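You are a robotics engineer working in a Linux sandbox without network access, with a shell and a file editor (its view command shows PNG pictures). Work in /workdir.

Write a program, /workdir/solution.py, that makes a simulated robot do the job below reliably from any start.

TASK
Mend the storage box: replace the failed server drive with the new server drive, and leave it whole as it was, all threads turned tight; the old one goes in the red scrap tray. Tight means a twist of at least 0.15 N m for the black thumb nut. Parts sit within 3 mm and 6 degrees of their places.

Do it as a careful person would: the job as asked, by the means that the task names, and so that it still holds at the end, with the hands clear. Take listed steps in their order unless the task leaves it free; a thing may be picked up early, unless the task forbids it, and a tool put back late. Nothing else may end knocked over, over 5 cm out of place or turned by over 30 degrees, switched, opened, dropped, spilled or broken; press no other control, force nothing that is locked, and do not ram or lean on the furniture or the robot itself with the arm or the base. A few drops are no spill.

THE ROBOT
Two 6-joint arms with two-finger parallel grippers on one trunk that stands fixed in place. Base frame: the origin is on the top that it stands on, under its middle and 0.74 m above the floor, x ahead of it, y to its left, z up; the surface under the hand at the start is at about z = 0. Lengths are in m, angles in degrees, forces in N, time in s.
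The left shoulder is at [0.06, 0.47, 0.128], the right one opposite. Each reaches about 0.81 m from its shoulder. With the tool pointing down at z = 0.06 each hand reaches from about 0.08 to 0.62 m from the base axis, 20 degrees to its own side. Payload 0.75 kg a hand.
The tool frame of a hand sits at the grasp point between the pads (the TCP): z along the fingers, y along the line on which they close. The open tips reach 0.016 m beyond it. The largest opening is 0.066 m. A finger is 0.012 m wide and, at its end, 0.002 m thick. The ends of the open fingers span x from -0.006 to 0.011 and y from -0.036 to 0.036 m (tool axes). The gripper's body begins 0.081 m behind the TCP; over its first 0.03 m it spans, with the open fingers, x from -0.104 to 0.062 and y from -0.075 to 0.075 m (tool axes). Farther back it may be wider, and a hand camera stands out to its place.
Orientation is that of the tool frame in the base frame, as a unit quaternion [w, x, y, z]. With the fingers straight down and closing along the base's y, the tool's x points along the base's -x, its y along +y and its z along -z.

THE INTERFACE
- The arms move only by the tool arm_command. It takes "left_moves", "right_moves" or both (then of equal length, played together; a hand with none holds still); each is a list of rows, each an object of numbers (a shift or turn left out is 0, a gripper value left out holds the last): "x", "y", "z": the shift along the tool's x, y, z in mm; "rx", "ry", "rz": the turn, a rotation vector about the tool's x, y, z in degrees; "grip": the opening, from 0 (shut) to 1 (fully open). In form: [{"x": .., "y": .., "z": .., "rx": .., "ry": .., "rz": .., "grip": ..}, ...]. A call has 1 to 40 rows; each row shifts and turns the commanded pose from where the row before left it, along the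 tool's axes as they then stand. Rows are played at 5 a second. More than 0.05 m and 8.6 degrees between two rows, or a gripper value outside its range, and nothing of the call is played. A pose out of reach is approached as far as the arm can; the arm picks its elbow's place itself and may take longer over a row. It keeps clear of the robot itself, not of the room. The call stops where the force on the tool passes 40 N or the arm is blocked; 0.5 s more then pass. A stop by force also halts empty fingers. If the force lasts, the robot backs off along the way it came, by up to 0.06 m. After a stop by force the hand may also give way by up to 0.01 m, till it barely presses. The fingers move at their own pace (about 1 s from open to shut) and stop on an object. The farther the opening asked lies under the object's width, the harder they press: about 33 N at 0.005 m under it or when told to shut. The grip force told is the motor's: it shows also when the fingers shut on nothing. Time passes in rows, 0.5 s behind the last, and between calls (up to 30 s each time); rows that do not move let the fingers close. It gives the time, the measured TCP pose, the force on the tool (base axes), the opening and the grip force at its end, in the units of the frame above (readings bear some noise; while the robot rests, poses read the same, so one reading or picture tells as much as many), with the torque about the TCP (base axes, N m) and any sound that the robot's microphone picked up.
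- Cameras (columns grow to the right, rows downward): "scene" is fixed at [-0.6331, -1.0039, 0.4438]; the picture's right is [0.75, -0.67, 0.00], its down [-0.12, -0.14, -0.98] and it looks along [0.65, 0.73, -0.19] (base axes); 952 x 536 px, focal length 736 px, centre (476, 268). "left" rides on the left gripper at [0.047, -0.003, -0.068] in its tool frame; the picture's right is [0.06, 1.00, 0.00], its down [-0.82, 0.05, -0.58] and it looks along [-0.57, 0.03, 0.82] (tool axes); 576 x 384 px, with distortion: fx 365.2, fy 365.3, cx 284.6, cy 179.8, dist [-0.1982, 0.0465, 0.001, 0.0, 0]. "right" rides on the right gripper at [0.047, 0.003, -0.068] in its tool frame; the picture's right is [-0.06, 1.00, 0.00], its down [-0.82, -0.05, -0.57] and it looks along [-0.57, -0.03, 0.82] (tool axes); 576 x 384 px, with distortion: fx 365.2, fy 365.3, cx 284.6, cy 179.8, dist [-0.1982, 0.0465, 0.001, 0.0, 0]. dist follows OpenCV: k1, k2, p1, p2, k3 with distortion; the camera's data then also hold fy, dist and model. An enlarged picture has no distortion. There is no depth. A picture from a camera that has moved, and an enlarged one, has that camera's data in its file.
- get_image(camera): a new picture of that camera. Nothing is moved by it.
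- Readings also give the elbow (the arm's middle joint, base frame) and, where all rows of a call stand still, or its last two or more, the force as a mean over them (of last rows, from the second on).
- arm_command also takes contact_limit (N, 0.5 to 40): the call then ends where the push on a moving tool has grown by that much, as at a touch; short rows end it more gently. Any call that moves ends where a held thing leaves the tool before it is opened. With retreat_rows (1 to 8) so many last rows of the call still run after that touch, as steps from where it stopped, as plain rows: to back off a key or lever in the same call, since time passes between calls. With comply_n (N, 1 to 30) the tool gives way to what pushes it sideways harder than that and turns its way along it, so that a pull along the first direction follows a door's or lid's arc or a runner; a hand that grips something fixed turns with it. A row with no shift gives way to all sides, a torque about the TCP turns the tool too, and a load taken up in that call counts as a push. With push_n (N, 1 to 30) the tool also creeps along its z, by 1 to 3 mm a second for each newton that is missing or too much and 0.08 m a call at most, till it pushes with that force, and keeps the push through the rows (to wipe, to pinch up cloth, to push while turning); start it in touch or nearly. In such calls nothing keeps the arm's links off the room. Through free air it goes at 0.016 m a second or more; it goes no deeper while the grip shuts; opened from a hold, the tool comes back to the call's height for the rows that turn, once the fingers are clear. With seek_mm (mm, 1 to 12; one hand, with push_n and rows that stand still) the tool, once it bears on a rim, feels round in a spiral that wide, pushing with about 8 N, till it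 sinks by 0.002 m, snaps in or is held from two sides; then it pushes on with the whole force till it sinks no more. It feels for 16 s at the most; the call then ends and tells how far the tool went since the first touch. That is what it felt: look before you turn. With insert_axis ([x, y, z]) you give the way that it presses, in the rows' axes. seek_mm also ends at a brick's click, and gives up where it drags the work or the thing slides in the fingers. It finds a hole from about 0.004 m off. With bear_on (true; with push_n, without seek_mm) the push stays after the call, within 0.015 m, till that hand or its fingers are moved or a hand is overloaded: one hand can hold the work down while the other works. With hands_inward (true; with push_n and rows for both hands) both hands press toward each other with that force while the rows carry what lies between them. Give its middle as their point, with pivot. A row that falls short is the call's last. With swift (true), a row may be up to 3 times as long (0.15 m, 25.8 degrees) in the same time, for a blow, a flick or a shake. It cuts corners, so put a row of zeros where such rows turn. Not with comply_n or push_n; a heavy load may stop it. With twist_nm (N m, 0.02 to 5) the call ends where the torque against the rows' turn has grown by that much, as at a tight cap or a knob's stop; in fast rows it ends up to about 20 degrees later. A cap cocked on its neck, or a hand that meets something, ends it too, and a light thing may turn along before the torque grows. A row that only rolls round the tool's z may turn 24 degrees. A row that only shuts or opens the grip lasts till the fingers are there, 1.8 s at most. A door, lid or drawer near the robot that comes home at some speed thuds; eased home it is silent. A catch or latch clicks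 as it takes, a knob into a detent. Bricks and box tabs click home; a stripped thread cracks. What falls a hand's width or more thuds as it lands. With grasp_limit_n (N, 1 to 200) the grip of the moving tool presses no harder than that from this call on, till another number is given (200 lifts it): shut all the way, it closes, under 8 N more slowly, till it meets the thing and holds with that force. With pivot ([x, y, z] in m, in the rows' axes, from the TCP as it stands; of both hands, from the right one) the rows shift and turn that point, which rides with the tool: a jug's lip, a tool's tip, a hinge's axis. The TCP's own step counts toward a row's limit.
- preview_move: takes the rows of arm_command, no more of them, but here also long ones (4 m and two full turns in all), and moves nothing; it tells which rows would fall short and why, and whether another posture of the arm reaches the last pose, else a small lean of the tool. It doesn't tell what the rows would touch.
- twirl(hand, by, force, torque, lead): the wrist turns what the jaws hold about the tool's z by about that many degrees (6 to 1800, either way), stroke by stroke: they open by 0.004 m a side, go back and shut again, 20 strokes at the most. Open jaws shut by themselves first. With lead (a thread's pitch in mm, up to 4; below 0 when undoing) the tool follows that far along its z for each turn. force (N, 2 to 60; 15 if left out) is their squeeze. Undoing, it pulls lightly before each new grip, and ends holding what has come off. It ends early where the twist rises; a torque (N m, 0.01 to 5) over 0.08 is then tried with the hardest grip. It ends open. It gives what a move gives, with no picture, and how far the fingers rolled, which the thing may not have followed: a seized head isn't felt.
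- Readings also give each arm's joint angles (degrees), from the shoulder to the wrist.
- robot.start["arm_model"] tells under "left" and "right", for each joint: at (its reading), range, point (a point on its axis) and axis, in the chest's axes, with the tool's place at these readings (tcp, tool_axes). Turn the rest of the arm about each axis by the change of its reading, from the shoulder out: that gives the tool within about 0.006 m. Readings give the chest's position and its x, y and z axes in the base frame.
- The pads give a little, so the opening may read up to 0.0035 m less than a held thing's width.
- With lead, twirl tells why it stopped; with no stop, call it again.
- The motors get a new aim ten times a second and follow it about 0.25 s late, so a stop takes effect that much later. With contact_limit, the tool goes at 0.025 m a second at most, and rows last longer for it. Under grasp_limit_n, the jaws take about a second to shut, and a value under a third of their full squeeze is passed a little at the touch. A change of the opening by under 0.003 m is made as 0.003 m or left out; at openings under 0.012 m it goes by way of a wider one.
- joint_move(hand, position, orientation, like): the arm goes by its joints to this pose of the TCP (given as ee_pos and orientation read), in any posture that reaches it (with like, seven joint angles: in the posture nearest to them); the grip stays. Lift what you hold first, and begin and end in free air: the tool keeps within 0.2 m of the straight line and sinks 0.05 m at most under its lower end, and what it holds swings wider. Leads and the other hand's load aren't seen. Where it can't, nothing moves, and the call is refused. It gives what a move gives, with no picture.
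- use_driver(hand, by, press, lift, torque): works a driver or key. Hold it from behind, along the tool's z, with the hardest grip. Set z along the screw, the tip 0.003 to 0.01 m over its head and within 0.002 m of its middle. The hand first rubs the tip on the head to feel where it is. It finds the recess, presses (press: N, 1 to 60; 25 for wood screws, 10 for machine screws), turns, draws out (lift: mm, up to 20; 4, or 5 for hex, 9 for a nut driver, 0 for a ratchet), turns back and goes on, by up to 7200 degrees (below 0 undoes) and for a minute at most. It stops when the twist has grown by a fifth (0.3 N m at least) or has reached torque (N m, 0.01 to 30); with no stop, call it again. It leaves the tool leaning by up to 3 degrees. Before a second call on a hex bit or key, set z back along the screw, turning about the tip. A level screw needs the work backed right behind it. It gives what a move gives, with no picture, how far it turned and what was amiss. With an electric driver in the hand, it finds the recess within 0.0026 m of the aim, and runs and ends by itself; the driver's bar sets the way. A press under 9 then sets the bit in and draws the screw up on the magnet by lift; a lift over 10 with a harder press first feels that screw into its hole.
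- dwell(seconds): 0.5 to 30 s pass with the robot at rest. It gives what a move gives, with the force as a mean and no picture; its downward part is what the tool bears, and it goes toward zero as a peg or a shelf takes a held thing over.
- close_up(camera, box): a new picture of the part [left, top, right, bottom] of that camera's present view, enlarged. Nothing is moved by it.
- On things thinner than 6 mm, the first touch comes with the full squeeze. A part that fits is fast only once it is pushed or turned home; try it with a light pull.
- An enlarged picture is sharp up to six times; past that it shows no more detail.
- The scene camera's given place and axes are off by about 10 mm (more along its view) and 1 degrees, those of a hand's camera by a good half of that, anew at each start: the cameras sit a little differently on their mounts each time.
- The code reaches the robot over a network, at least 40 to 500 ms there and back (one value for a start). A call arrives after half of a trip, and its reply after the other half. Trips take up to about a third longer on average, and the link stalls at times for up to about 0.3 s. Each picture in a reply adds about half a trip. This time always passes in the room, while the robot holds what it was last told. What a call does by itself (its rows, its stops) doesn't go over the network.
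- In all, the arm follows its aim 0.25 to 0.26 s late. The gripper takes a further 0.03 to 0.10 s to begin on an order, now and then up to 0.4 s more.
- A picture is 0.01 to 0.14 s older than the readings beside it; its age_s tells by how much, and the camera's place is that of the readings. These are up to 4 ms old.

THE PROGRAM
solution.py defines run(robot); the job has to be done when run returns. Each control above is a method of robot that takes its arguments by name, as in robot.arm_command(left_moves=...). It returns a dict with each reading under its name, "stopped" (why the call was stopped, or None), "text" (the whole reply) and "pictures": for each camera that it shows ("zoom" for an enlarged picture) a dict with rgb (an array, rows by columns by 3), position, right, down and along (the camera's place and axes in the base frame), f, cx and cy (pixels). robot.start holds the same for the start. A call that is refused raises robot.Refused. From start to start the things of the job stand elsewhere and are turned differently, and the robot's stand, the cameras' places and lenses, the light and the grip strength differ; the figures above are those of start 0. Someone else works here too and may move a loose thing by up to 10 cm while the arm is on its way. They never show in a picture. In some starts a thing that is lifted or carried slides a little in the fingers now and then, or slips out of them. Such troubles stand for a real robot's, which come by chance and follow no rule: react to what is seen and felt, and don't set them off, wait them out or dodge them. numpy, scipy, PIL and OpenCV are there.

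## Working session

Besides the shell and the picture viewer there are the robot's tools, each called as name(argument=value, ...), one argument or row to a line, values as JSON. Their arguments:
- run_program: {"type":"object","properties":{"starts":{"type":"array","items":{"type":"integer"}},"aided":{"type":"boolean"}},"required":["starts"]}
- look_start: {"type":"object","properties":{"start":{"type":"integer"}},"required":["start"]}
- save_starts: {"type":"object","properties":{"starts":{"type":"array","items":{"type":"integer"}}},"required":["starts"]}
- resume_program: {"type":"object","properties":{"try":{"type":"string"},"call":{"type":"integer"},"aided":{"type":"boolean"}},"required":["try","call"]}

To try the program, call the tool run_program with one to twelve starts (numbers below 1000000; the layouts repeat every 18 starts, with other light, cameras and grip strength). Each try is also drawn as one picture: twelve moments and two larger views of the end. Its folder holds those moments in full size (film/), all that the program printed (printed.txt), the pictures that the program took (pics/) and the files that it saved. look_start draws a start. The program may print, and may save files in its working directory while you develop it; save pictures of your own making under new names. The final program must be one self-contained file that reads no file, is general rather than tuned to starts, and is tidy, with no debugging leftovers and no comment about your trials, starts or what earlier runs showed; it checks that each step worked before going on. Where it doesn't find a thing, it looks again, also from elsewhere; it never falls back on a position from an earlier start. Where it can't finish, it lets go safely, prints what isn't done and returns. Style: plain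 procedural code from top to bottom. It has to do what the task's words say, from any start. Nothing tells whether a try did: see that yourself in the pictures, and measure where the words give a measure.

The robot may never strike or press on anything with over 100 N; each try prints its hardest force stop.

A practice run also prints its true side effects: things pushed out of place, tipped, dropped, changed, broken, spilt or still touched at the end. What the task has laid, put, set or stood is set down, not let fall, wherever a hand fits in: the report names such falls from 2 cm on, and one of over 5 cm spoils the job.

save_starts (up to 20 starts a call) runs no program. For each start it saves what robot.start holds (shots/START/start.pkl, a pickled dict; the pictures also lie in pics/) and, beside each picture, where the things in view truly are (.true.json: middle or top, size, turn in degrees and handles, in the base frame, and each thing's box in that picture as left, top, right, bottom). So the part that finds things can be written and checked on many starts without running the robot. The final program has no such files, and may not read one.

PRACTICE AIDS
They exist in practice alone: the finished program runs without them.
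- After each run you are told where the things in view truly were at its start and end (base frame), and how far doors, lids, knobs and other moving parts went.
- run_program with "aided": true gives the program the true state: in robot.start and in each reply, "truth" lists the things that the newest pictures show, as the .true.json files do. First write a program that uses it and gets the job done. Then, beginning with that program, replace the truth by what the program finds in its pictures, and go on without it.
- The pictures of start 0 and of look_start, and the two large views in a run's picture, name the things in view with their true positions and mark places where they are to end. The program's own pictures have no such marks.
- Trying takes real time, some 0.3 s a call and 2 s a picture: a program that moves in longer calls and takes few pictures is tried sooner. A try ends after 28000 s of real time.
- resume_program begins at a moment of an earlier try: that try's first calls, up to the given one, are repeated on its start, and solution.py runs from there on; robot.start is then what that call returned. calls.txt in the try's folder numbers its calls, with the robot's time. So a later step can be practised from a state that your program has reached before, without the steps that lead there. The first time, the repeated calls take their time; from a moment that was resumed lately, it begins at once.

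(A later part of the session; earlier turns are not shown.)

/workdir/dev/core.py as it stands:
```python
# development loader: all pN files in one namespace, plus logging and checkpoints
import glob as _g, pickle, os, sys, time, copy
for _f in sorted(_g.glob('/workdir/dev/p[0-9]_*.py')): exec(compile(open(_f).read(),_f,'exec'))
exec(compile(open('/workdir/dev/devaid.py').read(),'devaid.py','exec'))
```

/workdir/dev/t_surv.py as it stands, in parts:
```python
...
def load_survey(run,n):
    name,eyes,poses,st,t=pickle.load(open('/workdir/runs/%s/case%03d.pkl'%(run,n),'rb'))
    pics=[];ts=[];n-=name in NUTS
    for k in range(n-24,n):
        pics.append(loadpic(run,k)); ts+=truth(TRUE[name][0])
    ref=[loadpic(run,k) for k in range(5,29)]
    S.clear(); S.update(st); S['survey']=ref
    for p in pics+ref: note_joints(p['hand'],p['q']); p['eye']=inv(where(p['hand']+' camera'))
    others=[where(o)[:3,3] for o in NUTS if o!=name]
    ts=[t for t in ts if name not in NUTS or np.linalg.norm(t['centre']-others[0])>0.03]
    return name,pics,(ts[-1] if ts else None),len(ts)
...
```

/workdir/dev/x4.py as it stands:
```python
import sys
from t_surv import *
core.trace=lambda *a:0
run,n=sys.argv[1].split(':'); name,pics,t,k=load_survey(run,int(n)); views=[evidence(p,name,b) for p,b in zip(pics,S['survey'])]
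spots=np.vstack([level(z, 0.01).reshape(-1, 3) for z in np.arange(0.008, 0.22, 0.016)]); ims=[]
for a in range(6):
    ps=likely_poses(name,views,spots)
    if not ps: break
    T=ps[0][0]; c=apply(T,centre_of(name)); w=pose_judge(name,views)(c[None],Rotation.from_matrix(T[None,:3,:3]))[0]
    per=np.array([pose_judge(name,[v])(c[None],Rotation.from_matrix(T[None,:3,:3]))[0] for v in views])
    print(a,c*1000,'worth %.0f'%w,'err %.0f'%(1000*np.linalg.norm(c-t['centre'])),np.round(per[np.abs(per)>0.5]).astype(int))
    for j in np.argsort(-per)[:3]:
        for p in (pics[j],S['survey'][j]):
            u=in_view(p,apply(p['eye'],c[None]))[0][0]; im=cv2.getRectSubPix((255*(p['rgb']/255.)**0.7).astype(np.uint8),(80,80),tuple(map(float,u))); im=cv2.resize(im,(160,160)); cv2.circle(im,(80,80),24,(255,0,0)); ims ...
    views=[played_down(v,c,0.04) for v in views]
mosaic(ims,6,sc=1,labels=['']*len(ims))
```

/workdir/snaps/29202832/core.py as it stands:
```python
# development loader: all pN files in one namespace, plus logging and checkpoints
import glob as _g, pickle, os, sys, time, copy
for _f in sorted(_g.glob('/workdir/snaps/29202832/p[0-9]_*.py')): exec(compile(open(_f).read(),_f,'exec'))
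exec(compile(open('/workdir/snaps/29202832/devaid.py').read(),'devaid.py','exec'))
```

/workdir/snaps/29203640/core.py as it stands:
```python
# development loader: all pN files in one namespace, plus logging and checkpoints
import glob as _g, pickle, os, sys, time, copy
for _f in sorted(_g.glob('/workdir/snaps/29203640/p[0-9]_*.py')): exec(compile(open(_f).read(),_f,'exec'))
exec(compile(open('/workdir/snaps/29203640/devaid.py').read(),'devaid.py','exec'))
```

```bash
cd /workdir; export OMP_NUM_THREADS=1 OPENBLAS_NUM_THREADS=1; awk '/p114 ok/{f=1} f' runs/067_start126/trace.txt | grep -v -E "guess|likely|w66|^ *pic 1(2[5-9]|3[0-2])" | cut -c1-190 | head -44; echo; awk '/p2 ok/{f=1} /p17 ok/{f=0} f' runs/066_start126/trace.txt | grep -v -E "guess|likely|w66" | cut -c1-150 | head -16; cd dev; sed -i "s/ref=\[loadpic(run,k) for k in range(5,29)\]/ref=[loadpic('063_start126' if run[:3] in('064','065','067','068') else run,k) for k in range(5,29)]/" t_surv.py; python3 x4.py 067_start126:42
```

```text
   FOUND right nut [p114 ok t90/90 e7] [0.172, -0.491, 0.011]
  = choose_pinch right nut -> right (0 9 2 y90 t72) 0.022  #458
  > pick right right nut (0 9 2 y90 t72) #458
   > reach_for right right nut (0 9 2 y90 t72) #458
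     = line right (197 -495 59 y170 t18) -> None [-1.2 -0.5  0.2] F[ 0.7 -0.8 -0.3] w40.0 #460
    = travel right (197 -495 59 y170 t18) -> None [-1.2 -0.5  0.2] F[ 0.7 -0.8 -0.3] w40.0 #460
    pic 121 r right nut 0.61 n31 e0.81 [-0.2  0.2 -0.5 -0.  -0.2 -0. ] 
    = line right (192 -494 42 y170 t18) -> None [ 1.8 -0.4  6.1] F[ 1.1 -1.6  2. ] w40.0 #462
    = settle right . -> 2.771 [ 1.  -0.3  5.5 -0.2  0.5 -0.1] #467
    pic 122 r right nut 0.58 n32 e0.78 [ 0.2  0.2  0.  -0.1 -0.1 -0. ] 
    = line right (185 -493 21 y170 t18) -> None [ 7.5 -1.2 26.3] F[ 0.6 -1.8  1.5] w40.0 #469
    = settle right . -> 25.99 [ 7.1 -1.  26.  -0.1  0.6  0. ] #474
    pic 123 r right nut 0.58 n32 e0.78 [-0.   0.1 -0.  -0.1 -0.1 -0. ] 
 TROUBLE the fingers didn't close on the right nut
 TRUTH trouble chassis[4 0 0] hood[ 4 -1 -1] tray[ 4  0 -1] new drive[7 0 0] left nut[258 672  -4] TILT90 at [0.172, -0.491, 0.011] right nut[ 7 -1  1] TILT90
 > free_hands #478
   = line right (193 -493 146 y169 t18) -> None [0.4 0.6 4.9] F[-1.7 -0.2  0.8] w48.0 #480
 > recover right nut #481
  > find_fallen right nut #481
   FOUND right nut [p125 ok t90/90 e7] [0.172, -0.491, 0.011]
  = choose_pinch right nut -> right (10 0 3 y0 t81) 0.022  #495
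  > pick right right nut (10 0 3 y0 t81) #495
   > reach_for right right nut (10 0 3 y0 t81) #495
     = line right (190 -493 61 y170 t9) -> None [ 1.  -0.7 29. ] F[ 0.7 -1.4  2.5] w40.0 #497
 TROUBLE the right arm falls short
 TRUTH trouble chassis[6 1 0] hood[ 7  0 -1] tray[ 4  0 -1] new drive[7 0 0] left nut[258 672  -4] TILT90 at [0.172, -0.491, 0.011] right nut[7 0 1] TILT90

   FOUND right nut [p2 ok t90/90 e8] [0.172, -0.491, 0.011]
  = choose_pinch right nut -> right (0 8 0 y90 t63) 0.022  #263
  > pick right right nut (0 8 0 y90 t63) #263
   > reach_for right right nut (0 8 0 y90 t63) #263
     = line right (205 -496 56 y170 t27) -> None [2.2 0.  0.1] F[-0.4  0.3 -1.4] w40.0 #265
    = travel right (205 -496 56 y170 t27) -> None [2.2 0.  0.1] F[-0.4  0.3 -1.4] w40.0 #265
    pic 9 r right nut 0.50 n32 e0.47 [-0.5  0.  -0.7  0.  -0.  -0. ] REJECTED
    = line right (197 -495 39 y170 t27) -> None [1.3 0.1 1.2] F[ 0.   1.5 -1.8] w40.0 #267
    = settle right . -> 0.7071 [-0.  -0.1 -0.2  0.1  0.5  0.1] #268
    pic 10 r right nut 0.60 n49 e0.36 [-0.5  0.1 -0.7 -0.3  0.1 -0. ] 
    = line right (187 -493 20 y170 t27) -> None [ 0.6 -0.5  3.4] F[-1.   1.3 -0.7] w40.0 #270
    = settle right . -> 1.428 [-0.1 -0.2  1.4  0.   0.4 -0.1] #275
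    pic 11 r right nut 0.55 n39 e0.56 [ 0.1  0.8 -0.3 -0.  -0.2  0. ] 
   = close_on right right nut -> None F[-0.7  1.3 -1.2] w21.2 #277
   = line right (187 -493 61 y170 t27) -> None [  1.2  -0.1 -27.5] F[-2.3 -1.3 -6.6] w21.2 #278
    pic 12 r right nut 0.64 n27 e0.63 [ 0.1 -0.3 -0.  -0.3  0.  -0. ] 
0 [ 172.9366 -488.1024   10.1565] worth 83 err 3 [11 17 15 15  8 16]
1 [ 534.4909 -210.5351   48.27  ] worth -12 err 460 [ 24  22 -16 -17 -12 -13]
2 [ 75.548  135.7771   6.3259] worth 19 err 634 [ 13  23 -17]
3 [146.8643 380.191   12.3648] worth -31 err 872 [ 16  13  -2 -26 -14 -18]
4 [ 43.6045 380.457   74.0588] worth 24 err 883 [20  6 -2]
5 [  18.572  -630.5825   11.5788] worth 11 err 207 [17 -5]
```

```bash
cd /workdir; ls; ls dev; wc -l dev/p[0-9]_*.py
```

```text
dev
pics
runs
safe_01.py
safe_02.py
shots
snaps
solution.py
start0
__pycache__
build.py
core.py
ctl.py
devaid.py
ed.py
fit.py
hoodfits.pkl
kin.py
layouts.py
maps
p1_geom.py
p2_model.py
p3_see.py
p4_filter.py
p5_move.py
p6_find.py
p6_lost.py
p7_plan.py
p8_skills.py
p9_job.py
plot.py
r_bridge.py
rb.py
refine.py
sh.py
snap.sh
sp.py
stub.py
t_all.py
t_bridge.py
t_case.py
t_cls.py
t_col.py
t_crop.py
t_dims.py
t_ease.py
t_ends.py
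t_err.py
t_ev.py
t_evi.py
t_find.py
t_finger.py
t_first.py
t_first2.py
t_fit.py
t_grip.py
t_hb.py
t_hold.py
t_hood.py
t_ident.py
t_k.py
t_label.py
t_last.py
t_leaf.py
t_lost.py
t_low.py
t_map.py
t_pinch.py
t_plan.py
t_press.py
t_r14.py
t_reach.py
t_route.py
t_score.py
t_slides.py
t_spot.py
t_sum.py
t_surv.py
t_updown.py
t_where.py
viz.py
x1.py
x2.py
x3.py
x4.py
   133 dev/p1_geom.py
   148 dev/p2_model.py
   217 dev/p3_see.py
   159 dev/p4_filter.py
   192 dev/p5_move.py
   159 dev/p6_find.py
   177 dev/p6_lost.py
   366 dev/p7_plan.py
   683 dev/p8_skills.py
   111 dev/p9_job.py
  2345 total
```

```bash
cd /workdir/dev; cat p1_geom.py p5_move.py
```

```text
"""Replace the failed drive of the storage box and put the box together again.

The hand cameras do all the finding. Every picture is matched against edge models of the parts, and a
Kalman filter keeps both the places of the parts and the errors of the arms' readings up to date.
Lengths are in metres and angles in degrees; small offsets are six numbers in millimetres and degrees.
"""
import itertools

import cv2
import numpy as np
from scipy.spatial.transform import Rotation

SIDE = {"left": 1, "right": -1}
OTHER = {"left": "right", "right": "left"}
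UPPER_ARM, FOREARM, HAND, ELBOW_BEND = 0.30594, 0.3, 0.1998, 11.31
JOINT_LOW = np.array([-100, -95, 27, -150, 12, -171])
JOINT_HIGH = np.array([100, 66, 165, 150, 122, 171])
ORIGIN = np.zeros(3)

S = {}  # all that the program knows during a run


class Trouble(Exception):
    """A step could not be done."""


# ---------------------------------------------------------------- geometry

def rot(vector):
    return cv2.Rodrigues(np.radians(np.asarray(vector, float)))[0]


def rotvec(R):
    return Rotation.from_matrix(R).as_rotvec(degrees=True)


def frame(place=ORIGIN, R=None):
    T = np.eye(4)
    T[:3, 3] = place
    if R is not None:
        T[:3, :3] = R
    return T


def flat(x, y, yaw, z=0.0):
    return frame([x, y, z], rot([0, 0, yaw]))


def inv(T):
    return frame(-T[:3, :3].T @ T[:3, 3], T[:3, :3].T)


def apply(T, points):
    return np.asarray(points, float) @ T[:3, :3].T + T[:3, 3]


def unit(v):
    return v / (np.linalg.norm(v, axis=-1, keepdims=True) + 1e-12)


def heading(T):
    return np.degrees(np.arctan2(T[1, 0], T[0, 0]))


def tipping(v):
    """The shortest turn that makes the direction v point up."""
    return np.degrees(np.arccos(np.clip(v[2], -1, 1))) * unit(np.array([v[1] + 1e-9, -v[0], 0]))


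def raised(T, height):
    return frame([0, 0, height]) @ T


def gap(A, B):
    """How far A lies from B, in base axes."""
    return np.r_[(A[:3, 3] - B[:3, 3]) * 1000, rotvec(A[:3, :3] @ B[:3, :3].T)]


def nudge(x, centre=ORIGIN):
    """The small motion x, turning about centre."""
    R = rot(x[3:])
    return frame(centre - R @ centre + np.asarray(x[:3]) / 1000, R)


def offset(A, B, centre=ORIGIN):
    """The nudge that takes A to B, in A's axes."""
    M = inv(A) @ B
    return np.r_[(apply(M, centre) - centre) * 1000, rotvec(M[:3, :3])]


def between(A, B, share):
    turn = rotvec(A[:3, :3].T @ B[:3, :3])
    return frame(A[:3, 3] + share * (B[:3, 3] - A[:3, 3]), A[:3, :3] @ rot(share * turn))


def downward(place, yaw, lean=0.0):
    """A tool pose with the camera looking toward yaw; lean swings the wrist back to the camera's side."""
    return frame(place, rot([0, 0, yaw]) @ rot([0, -lean, 0]) @ np.diag([-1, 1, -1]))


def shoulder(hand):
    return np.array([0.06, 0.47 * SIDE[hand], 0.128])


def forward(hand, q):
    s = SIDE[hand]
    R = rot([0, 0, -s * q[0]])
    p = shoulder(hand) + R @ rot([0, q[1] + ELBOW_BEND, 0]) @ [0, 0, UPPER_ARM]
    R = R @ rot([0, q[1] + q[2], 0])
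    p = p + R @ [0, 0, FOREARM]
    R = R @ rot([0, 0, -s * q[3]]) @ rot([0, q[4], 0]) @ rot([0, 0, -s * q[5]])
    return frame(p + R @ [0, 0, HAND], R)


def inverse(hand, T):
    """Joint angles, elbow up, for a tool pose; the arm is stretched toward a pose that is too far."""
    s = SIDE[hand]
    w = T[:3, 3] - HAND * T[:3, 2] - shoulder(hand)
    d = np.clip(np.linalg.norm(w), 0.05, UPPER_ARM + FOREARM - 1e-5)
    base = -s * np.degrees(np.arctan2(w[1], w[0]))
    slope = np.degrees(np.arctan2(np.hypot(w[0], w[1]), w[2]))
    upper = slope - np.degrees(np.arccos((UPPER_ARM**2 + d * d - FOREARM**2) / (2 * UPPER_ARM * d)))
    fore = slope + np.degrees(np.arccos((FOREARM**2 + d * d - UPPER_ARM**2) / (2 * FOREARM * d)))
    M = (rot([0, 0, -s * base]) @ rot([0, fore, 0])).T @ T[:3, :3]
    wrist = np.degrees([-s * np.arctan2(M[1, 2], M[0, 2]), np.arccos(np.clip(M[2, 2], -1, 1)),
                        -s * np.arctan2(M[2, 1], -M[2, 0])])
    return np.r_[base, upper - ELBOW_BEND, fore - upper + ELBOW_BEND, wrist]


def joint_jacobian(hand, q):
    T = forward(hand, q)
    return np.array([gap(forward(hand, q + e), T) * 100 for e in np.eye(6) * 0.01]).T


# ---------------------------------------------------------------- moving the arms
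# A joint only follows once its aim leads it by its dead band. For each arm the program keeps the joint
# readings q, the lead that the aim has at present, and the bands, which it learns on the way.

def read_pose(reply, hand):
    w, x, y, z = reply[hand + "_orientation"]
    return frame(reply[hand + "_ee_pos"], Rotation.from_quat([x, y, z, w]).as_matrix())


def note_joints(hand, q):
    """Each joint that has moved takes up its slack anew."""
    travel = np.abs(q - S[hand].get("q", q))
    moved = S["block"][hand + " slack"][travel > 0.12]
    S["P"][moved], S["P"][:, moved], S["x"][moved] = 0, 0, 0
    loosen(hand + " slack", SLACK * (travel > 0.12))
    loosen(hand + " offset", 0.06 * SLACK * np.sqrt(travel.max()))
    S[hand]["q"] = q


def take_reply(reply):
    """Note the readings of a reply; the rounded joint angles are refined with the tool's pose."""
    S["reply"] = reply
    for hand in SIDE:
        q = np.delete(np.array(reply[hand + "_joint angles"], float), 2)
        J = joint_jacobian(hand, q)
        note_joints(hand, q + np.linalg.solve(J.T @ J + 2 * np.eye(6), J.T @ gap(read_pose(reply, hand), forward(hand, q))))
        S[hand]["width"] = reply[hand + "_gripper_width"]
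    return reply


def begin(robot):
    S.clear()
    S.update(robot=robot, x=np.zeros(0), P=np.zeros((0, 0)), block={}, parts={}, heard="", seat=dict(SEAT), running={}, barred=[])
    S["fallen"] = {}  # the parts that have fallen, each with its width where it is pinched
    S["heights"] = np.full(level(0, CELL).shape[:2], HIGHEST, np.float32)
    for hand in SIDE:
        pic = robot.start["pictures"][hand]
        axes = Rotation.from_matrix(np.array([pic["right"], pic["down"], pic["along"]]).T).as_matrix()
        S[hand] = {"mount": inv(read_pose(robot.start, hand)) @ frame(pic["position"], axes), "lead": np.zeros(6),
                   "band": np.array([0.33, 0.5, 0.42, 0.18, 0.1, 0.36]), "doubt": np.array([np.diag([0.16, 0.01])] * 6)}
        add_block(hand + " offset", [1, 0.6, 0.8, 2.2, 2.2, 3])
        add_block(hand + " slack", SLACK)
        add_block(hand + " sag", [0, 0.2, 0.4, 0, 0.2, 0], [0, 0.1, 0.4, 0, 0.1, 0])
        add_block(hand + " camera", [2, 2, 5.5, 0.6, 0.6, 0.6])
    take_reply(robot.start)


def readings_for(hand, T):
    """The joint readings at which the tool truly stands at T."""
    q = inverse(hand, T)
    return q - joint_error(hand, q)


def margin(hand, T):
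    """By how many degrees a pose keeps off the nearest limit of a joint."""
    q = readings_for(hand, T)
    return min((q - JOINT_LOW).min(), (JOINT_HIGH - q).min())


def leaning_on(hand, force):
    """The lead of the joints that makes the tool push with a force."""
    return joint_jacobian(hand, S[hand]["q"])[:3].T @ force * (0.18 / np.pi) / STIFFNESS


def rows_through(hand, aims):
    """The rows that lead through these joint angles; a step that is too long for one row takes two."""
    poses = [forward(hand, aims[0])]
    for T in [forward(hand, q) for q in aims[1:]]:
        too_long = (np.linalg.norm(gap(T, poses[-1]).reshape(2, 3), axis=1) > [48, 8.4]).any()
        poses += [between(poses[-1], T, 0.5)] * int(too_long) + [T]
    return [dict(zip(("x", "y", "z", "rx", "ry", "rz"), offset(A, B).tolist())) for A, B in zip(poses, poses[1:])]


def width_of(name):
    return S["fallen"].get(name, GRIP[name]["width"])


def opening_for(name):
    return min(GRIP[name]["opening"] - GRIP[name]["width"] + width_of(name), FULL_OPENING)


def holding(hand, name):
    return S[hand]["width"] > 0.0005 and abs(S[hand]["width"] - width_of(name)) < (0.007 if name in S["fallen"] else 0.004)


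def command(hand, rows, free=True, **options):
    """Send rows to an arm; tells whether they were stopped, which is a trouble if the way was meant to be free."""
    stopped = take_reply(S["robot"].arm_command(**{hand + "_moves": rows}, **options))["stopped"]
    S["heard"] += S["reply"]["text"].partition("heard:")[2].partition("\n")[0]
    for arm in (S["left"], S["right"]) if stopped else ():
        arm["lead"] = np.zeros(6)
        arm["doubt"][:, 0, 0] += 0.1
    for name in riders(hand):
        if not holding(hand, name):
            T = where(name)
            put(name, flat(*T[:2, 3], heading(T), under(terrain(0, [name]), T[None, :3, 3])[0]), FIXED)
            S["fallen"][name] = GRIP[name]["width"]
            raise Trouble("the %s has slipped out of the fingers" % name)
    if stopped and free:
        raise Trouble("the %s arm was stopped: %s" % (hand, stopped))
    return bool(stopped)


def play(hand, path, opening=None, free=True, **options):
    """Run through a list of joint readings, leading each joint by its band; tells why it stopped, if it did."""
    arm = S[hand]
    aims, goal, way = [arm["q"] + arm["lead"]], arm["q"], np.zeros(6)
    for q in path:
        moves = np.abs(q - goal) > 0.03
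        way, goal = np.where(moves, np.sign(q - goal), way), np.where(moves, q, goal)
        aims.append(goal + arm["band"] * way)
    aims += [aims[-1], goal]
    rows = rows_through(hand, aims)
    if opening is not None:
        rows[0]["grip"] = opening / FULL_OPENING
    distance = np.abs(goal - arm["q"]).max()
    if command(hand, rows, free, **options):
        return S["reply"]["stopped"]
    arm["lead"] = goal - arm["q"]
    for j in range(6) if free else ():
        doubt = arm["doubt"][j]
        doubt += np.diag([0.001 + (0.015 * distance)**2, 0.00002 + (0.001 * distance)**2])
        if way[j]:
            sense = np.array([1, way[j]])
            gain = doubt @ sense / (sense @ doubt @ sense + 0.14**2)
            doubt -= np.outer(gain, sense @ doubt)
            bias, wider = gain * (goal[j] - arm["q"][j])
            arm["lead"][j] -= bias
            arm["band"][j] = np.clip(arm["band"][j] + wider, 0.03, 1.2)
    return None


def bear(hand, q, force):
    """Go over, bit by bit, to pushing upward with a force from the joint readings q."""
    aims = np.linspace(S[hand]["q"] + S[hand]["lead"], q + leaning_on(hand, [0, 0, force]), 4)
    return play(hand, aims[1:], free=False)


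def line(hand, T, step=20.0, **options):
    """Move the tool along a straight line, step millimetres a row."""
    A = where(hand)
    way = gap(T, A)
    n = int(np.clip(np.ceil(max(np.linalg.norm(way[:3]) / step, np.linalg.norm(way[3:]) / 6)), 1, 34))
    shares = np.arange(1, n + 1) / n
    if n > 1:
        shares = np.r_[0.3 / n, shares[:-1], 1 - 0.3 / n, 1]
    return play(hand, [readings_for(hand, between(A, T, s)) for s in shares], **options)


def swing(hand, poses, opening=None):
    """Move through free air by the joints, from pose to pose."""
    knots = [S[hand]["q"]] + [readings_for(hand, T) for T in poses]
    fine = np.vstack([np.linspace(a, b, 20) for a, b in zip(knots, knots[1:])])
    steps = [np.linalg.norm(gap(forward(hand, a), forward(hand, b)).reshape(2, 3), axis=1) for a, b in zip(fine, fine[1:])]
    rows = np.r_[0, np.cumsum((np.array(steps) / [28, 6.5]).max(1))]
    n = int(rows[-1]) + 2
    path = np.array([np.interp(np.r_[0.3, np.arange(1, n), n - 0.3, n] / n * rows[-1], rows, joint) for joint in fine.T]).T
    for part in np.array_split(path, len(path) // 35 + 1):
        play(hand, part, opening)


def settle(hand, goal, limits, point=ORIGIN, tries=8):
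    """Bring a point of the tool within limits (base axes) of where the tool pose goal() has it."""
    arm = S[hand]
    for attempt in range(tries + 1):
        now = where(hand) @ frame(point)
        miss = gap(goal() @ frame(point), now) / limits
        if np.abs(miss).max() < 1 or attempt == tries:
            return np.abs(miss).max()
        J = joint_jacobian(hand, arm["q"])
        J[:3] += np.cross(np.radians(J[3:].T), (now[:3, 3] - where(hand)[:3, 3]) * 1000).T
        J /= np.asarray(limits, float)[:, None]
        best = (np.inf, None)
        for used in itertools.product((0, 1), repeat=6):
            A = J * used
            step = np.linalg.solve(A.T @ A + 0.05 * np.eye(6), A.T @ miss)
            cost = np.sum((miss - A @ step)**2) + np.sum((0.1 * A)**2)
            if any(used) and cost < best[0]:
                best = (cost, step)
        play(hand, [arm["q"] + best[1] / max(1, np.abs(best[1]).max() / 2.5)])


def set_grip(hand, opening):
    command(hand, [{"grip": min(opening / FULL_OPENING, 1)}])


def roll(hand, turn, pause=0):
    """Turn the tool about its own axis, clockwise seen from above; gives the twist that it then bears."""
    n = int(np.ceil(abs(turn) / 22))
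    command(hand, [{"rz": turn / n}] * n + [{"rz": 0}] * pause)
    return -read_pose(S["reply"], hand)[:3, 2] @ S["reply"][hand + "_torque"]
```

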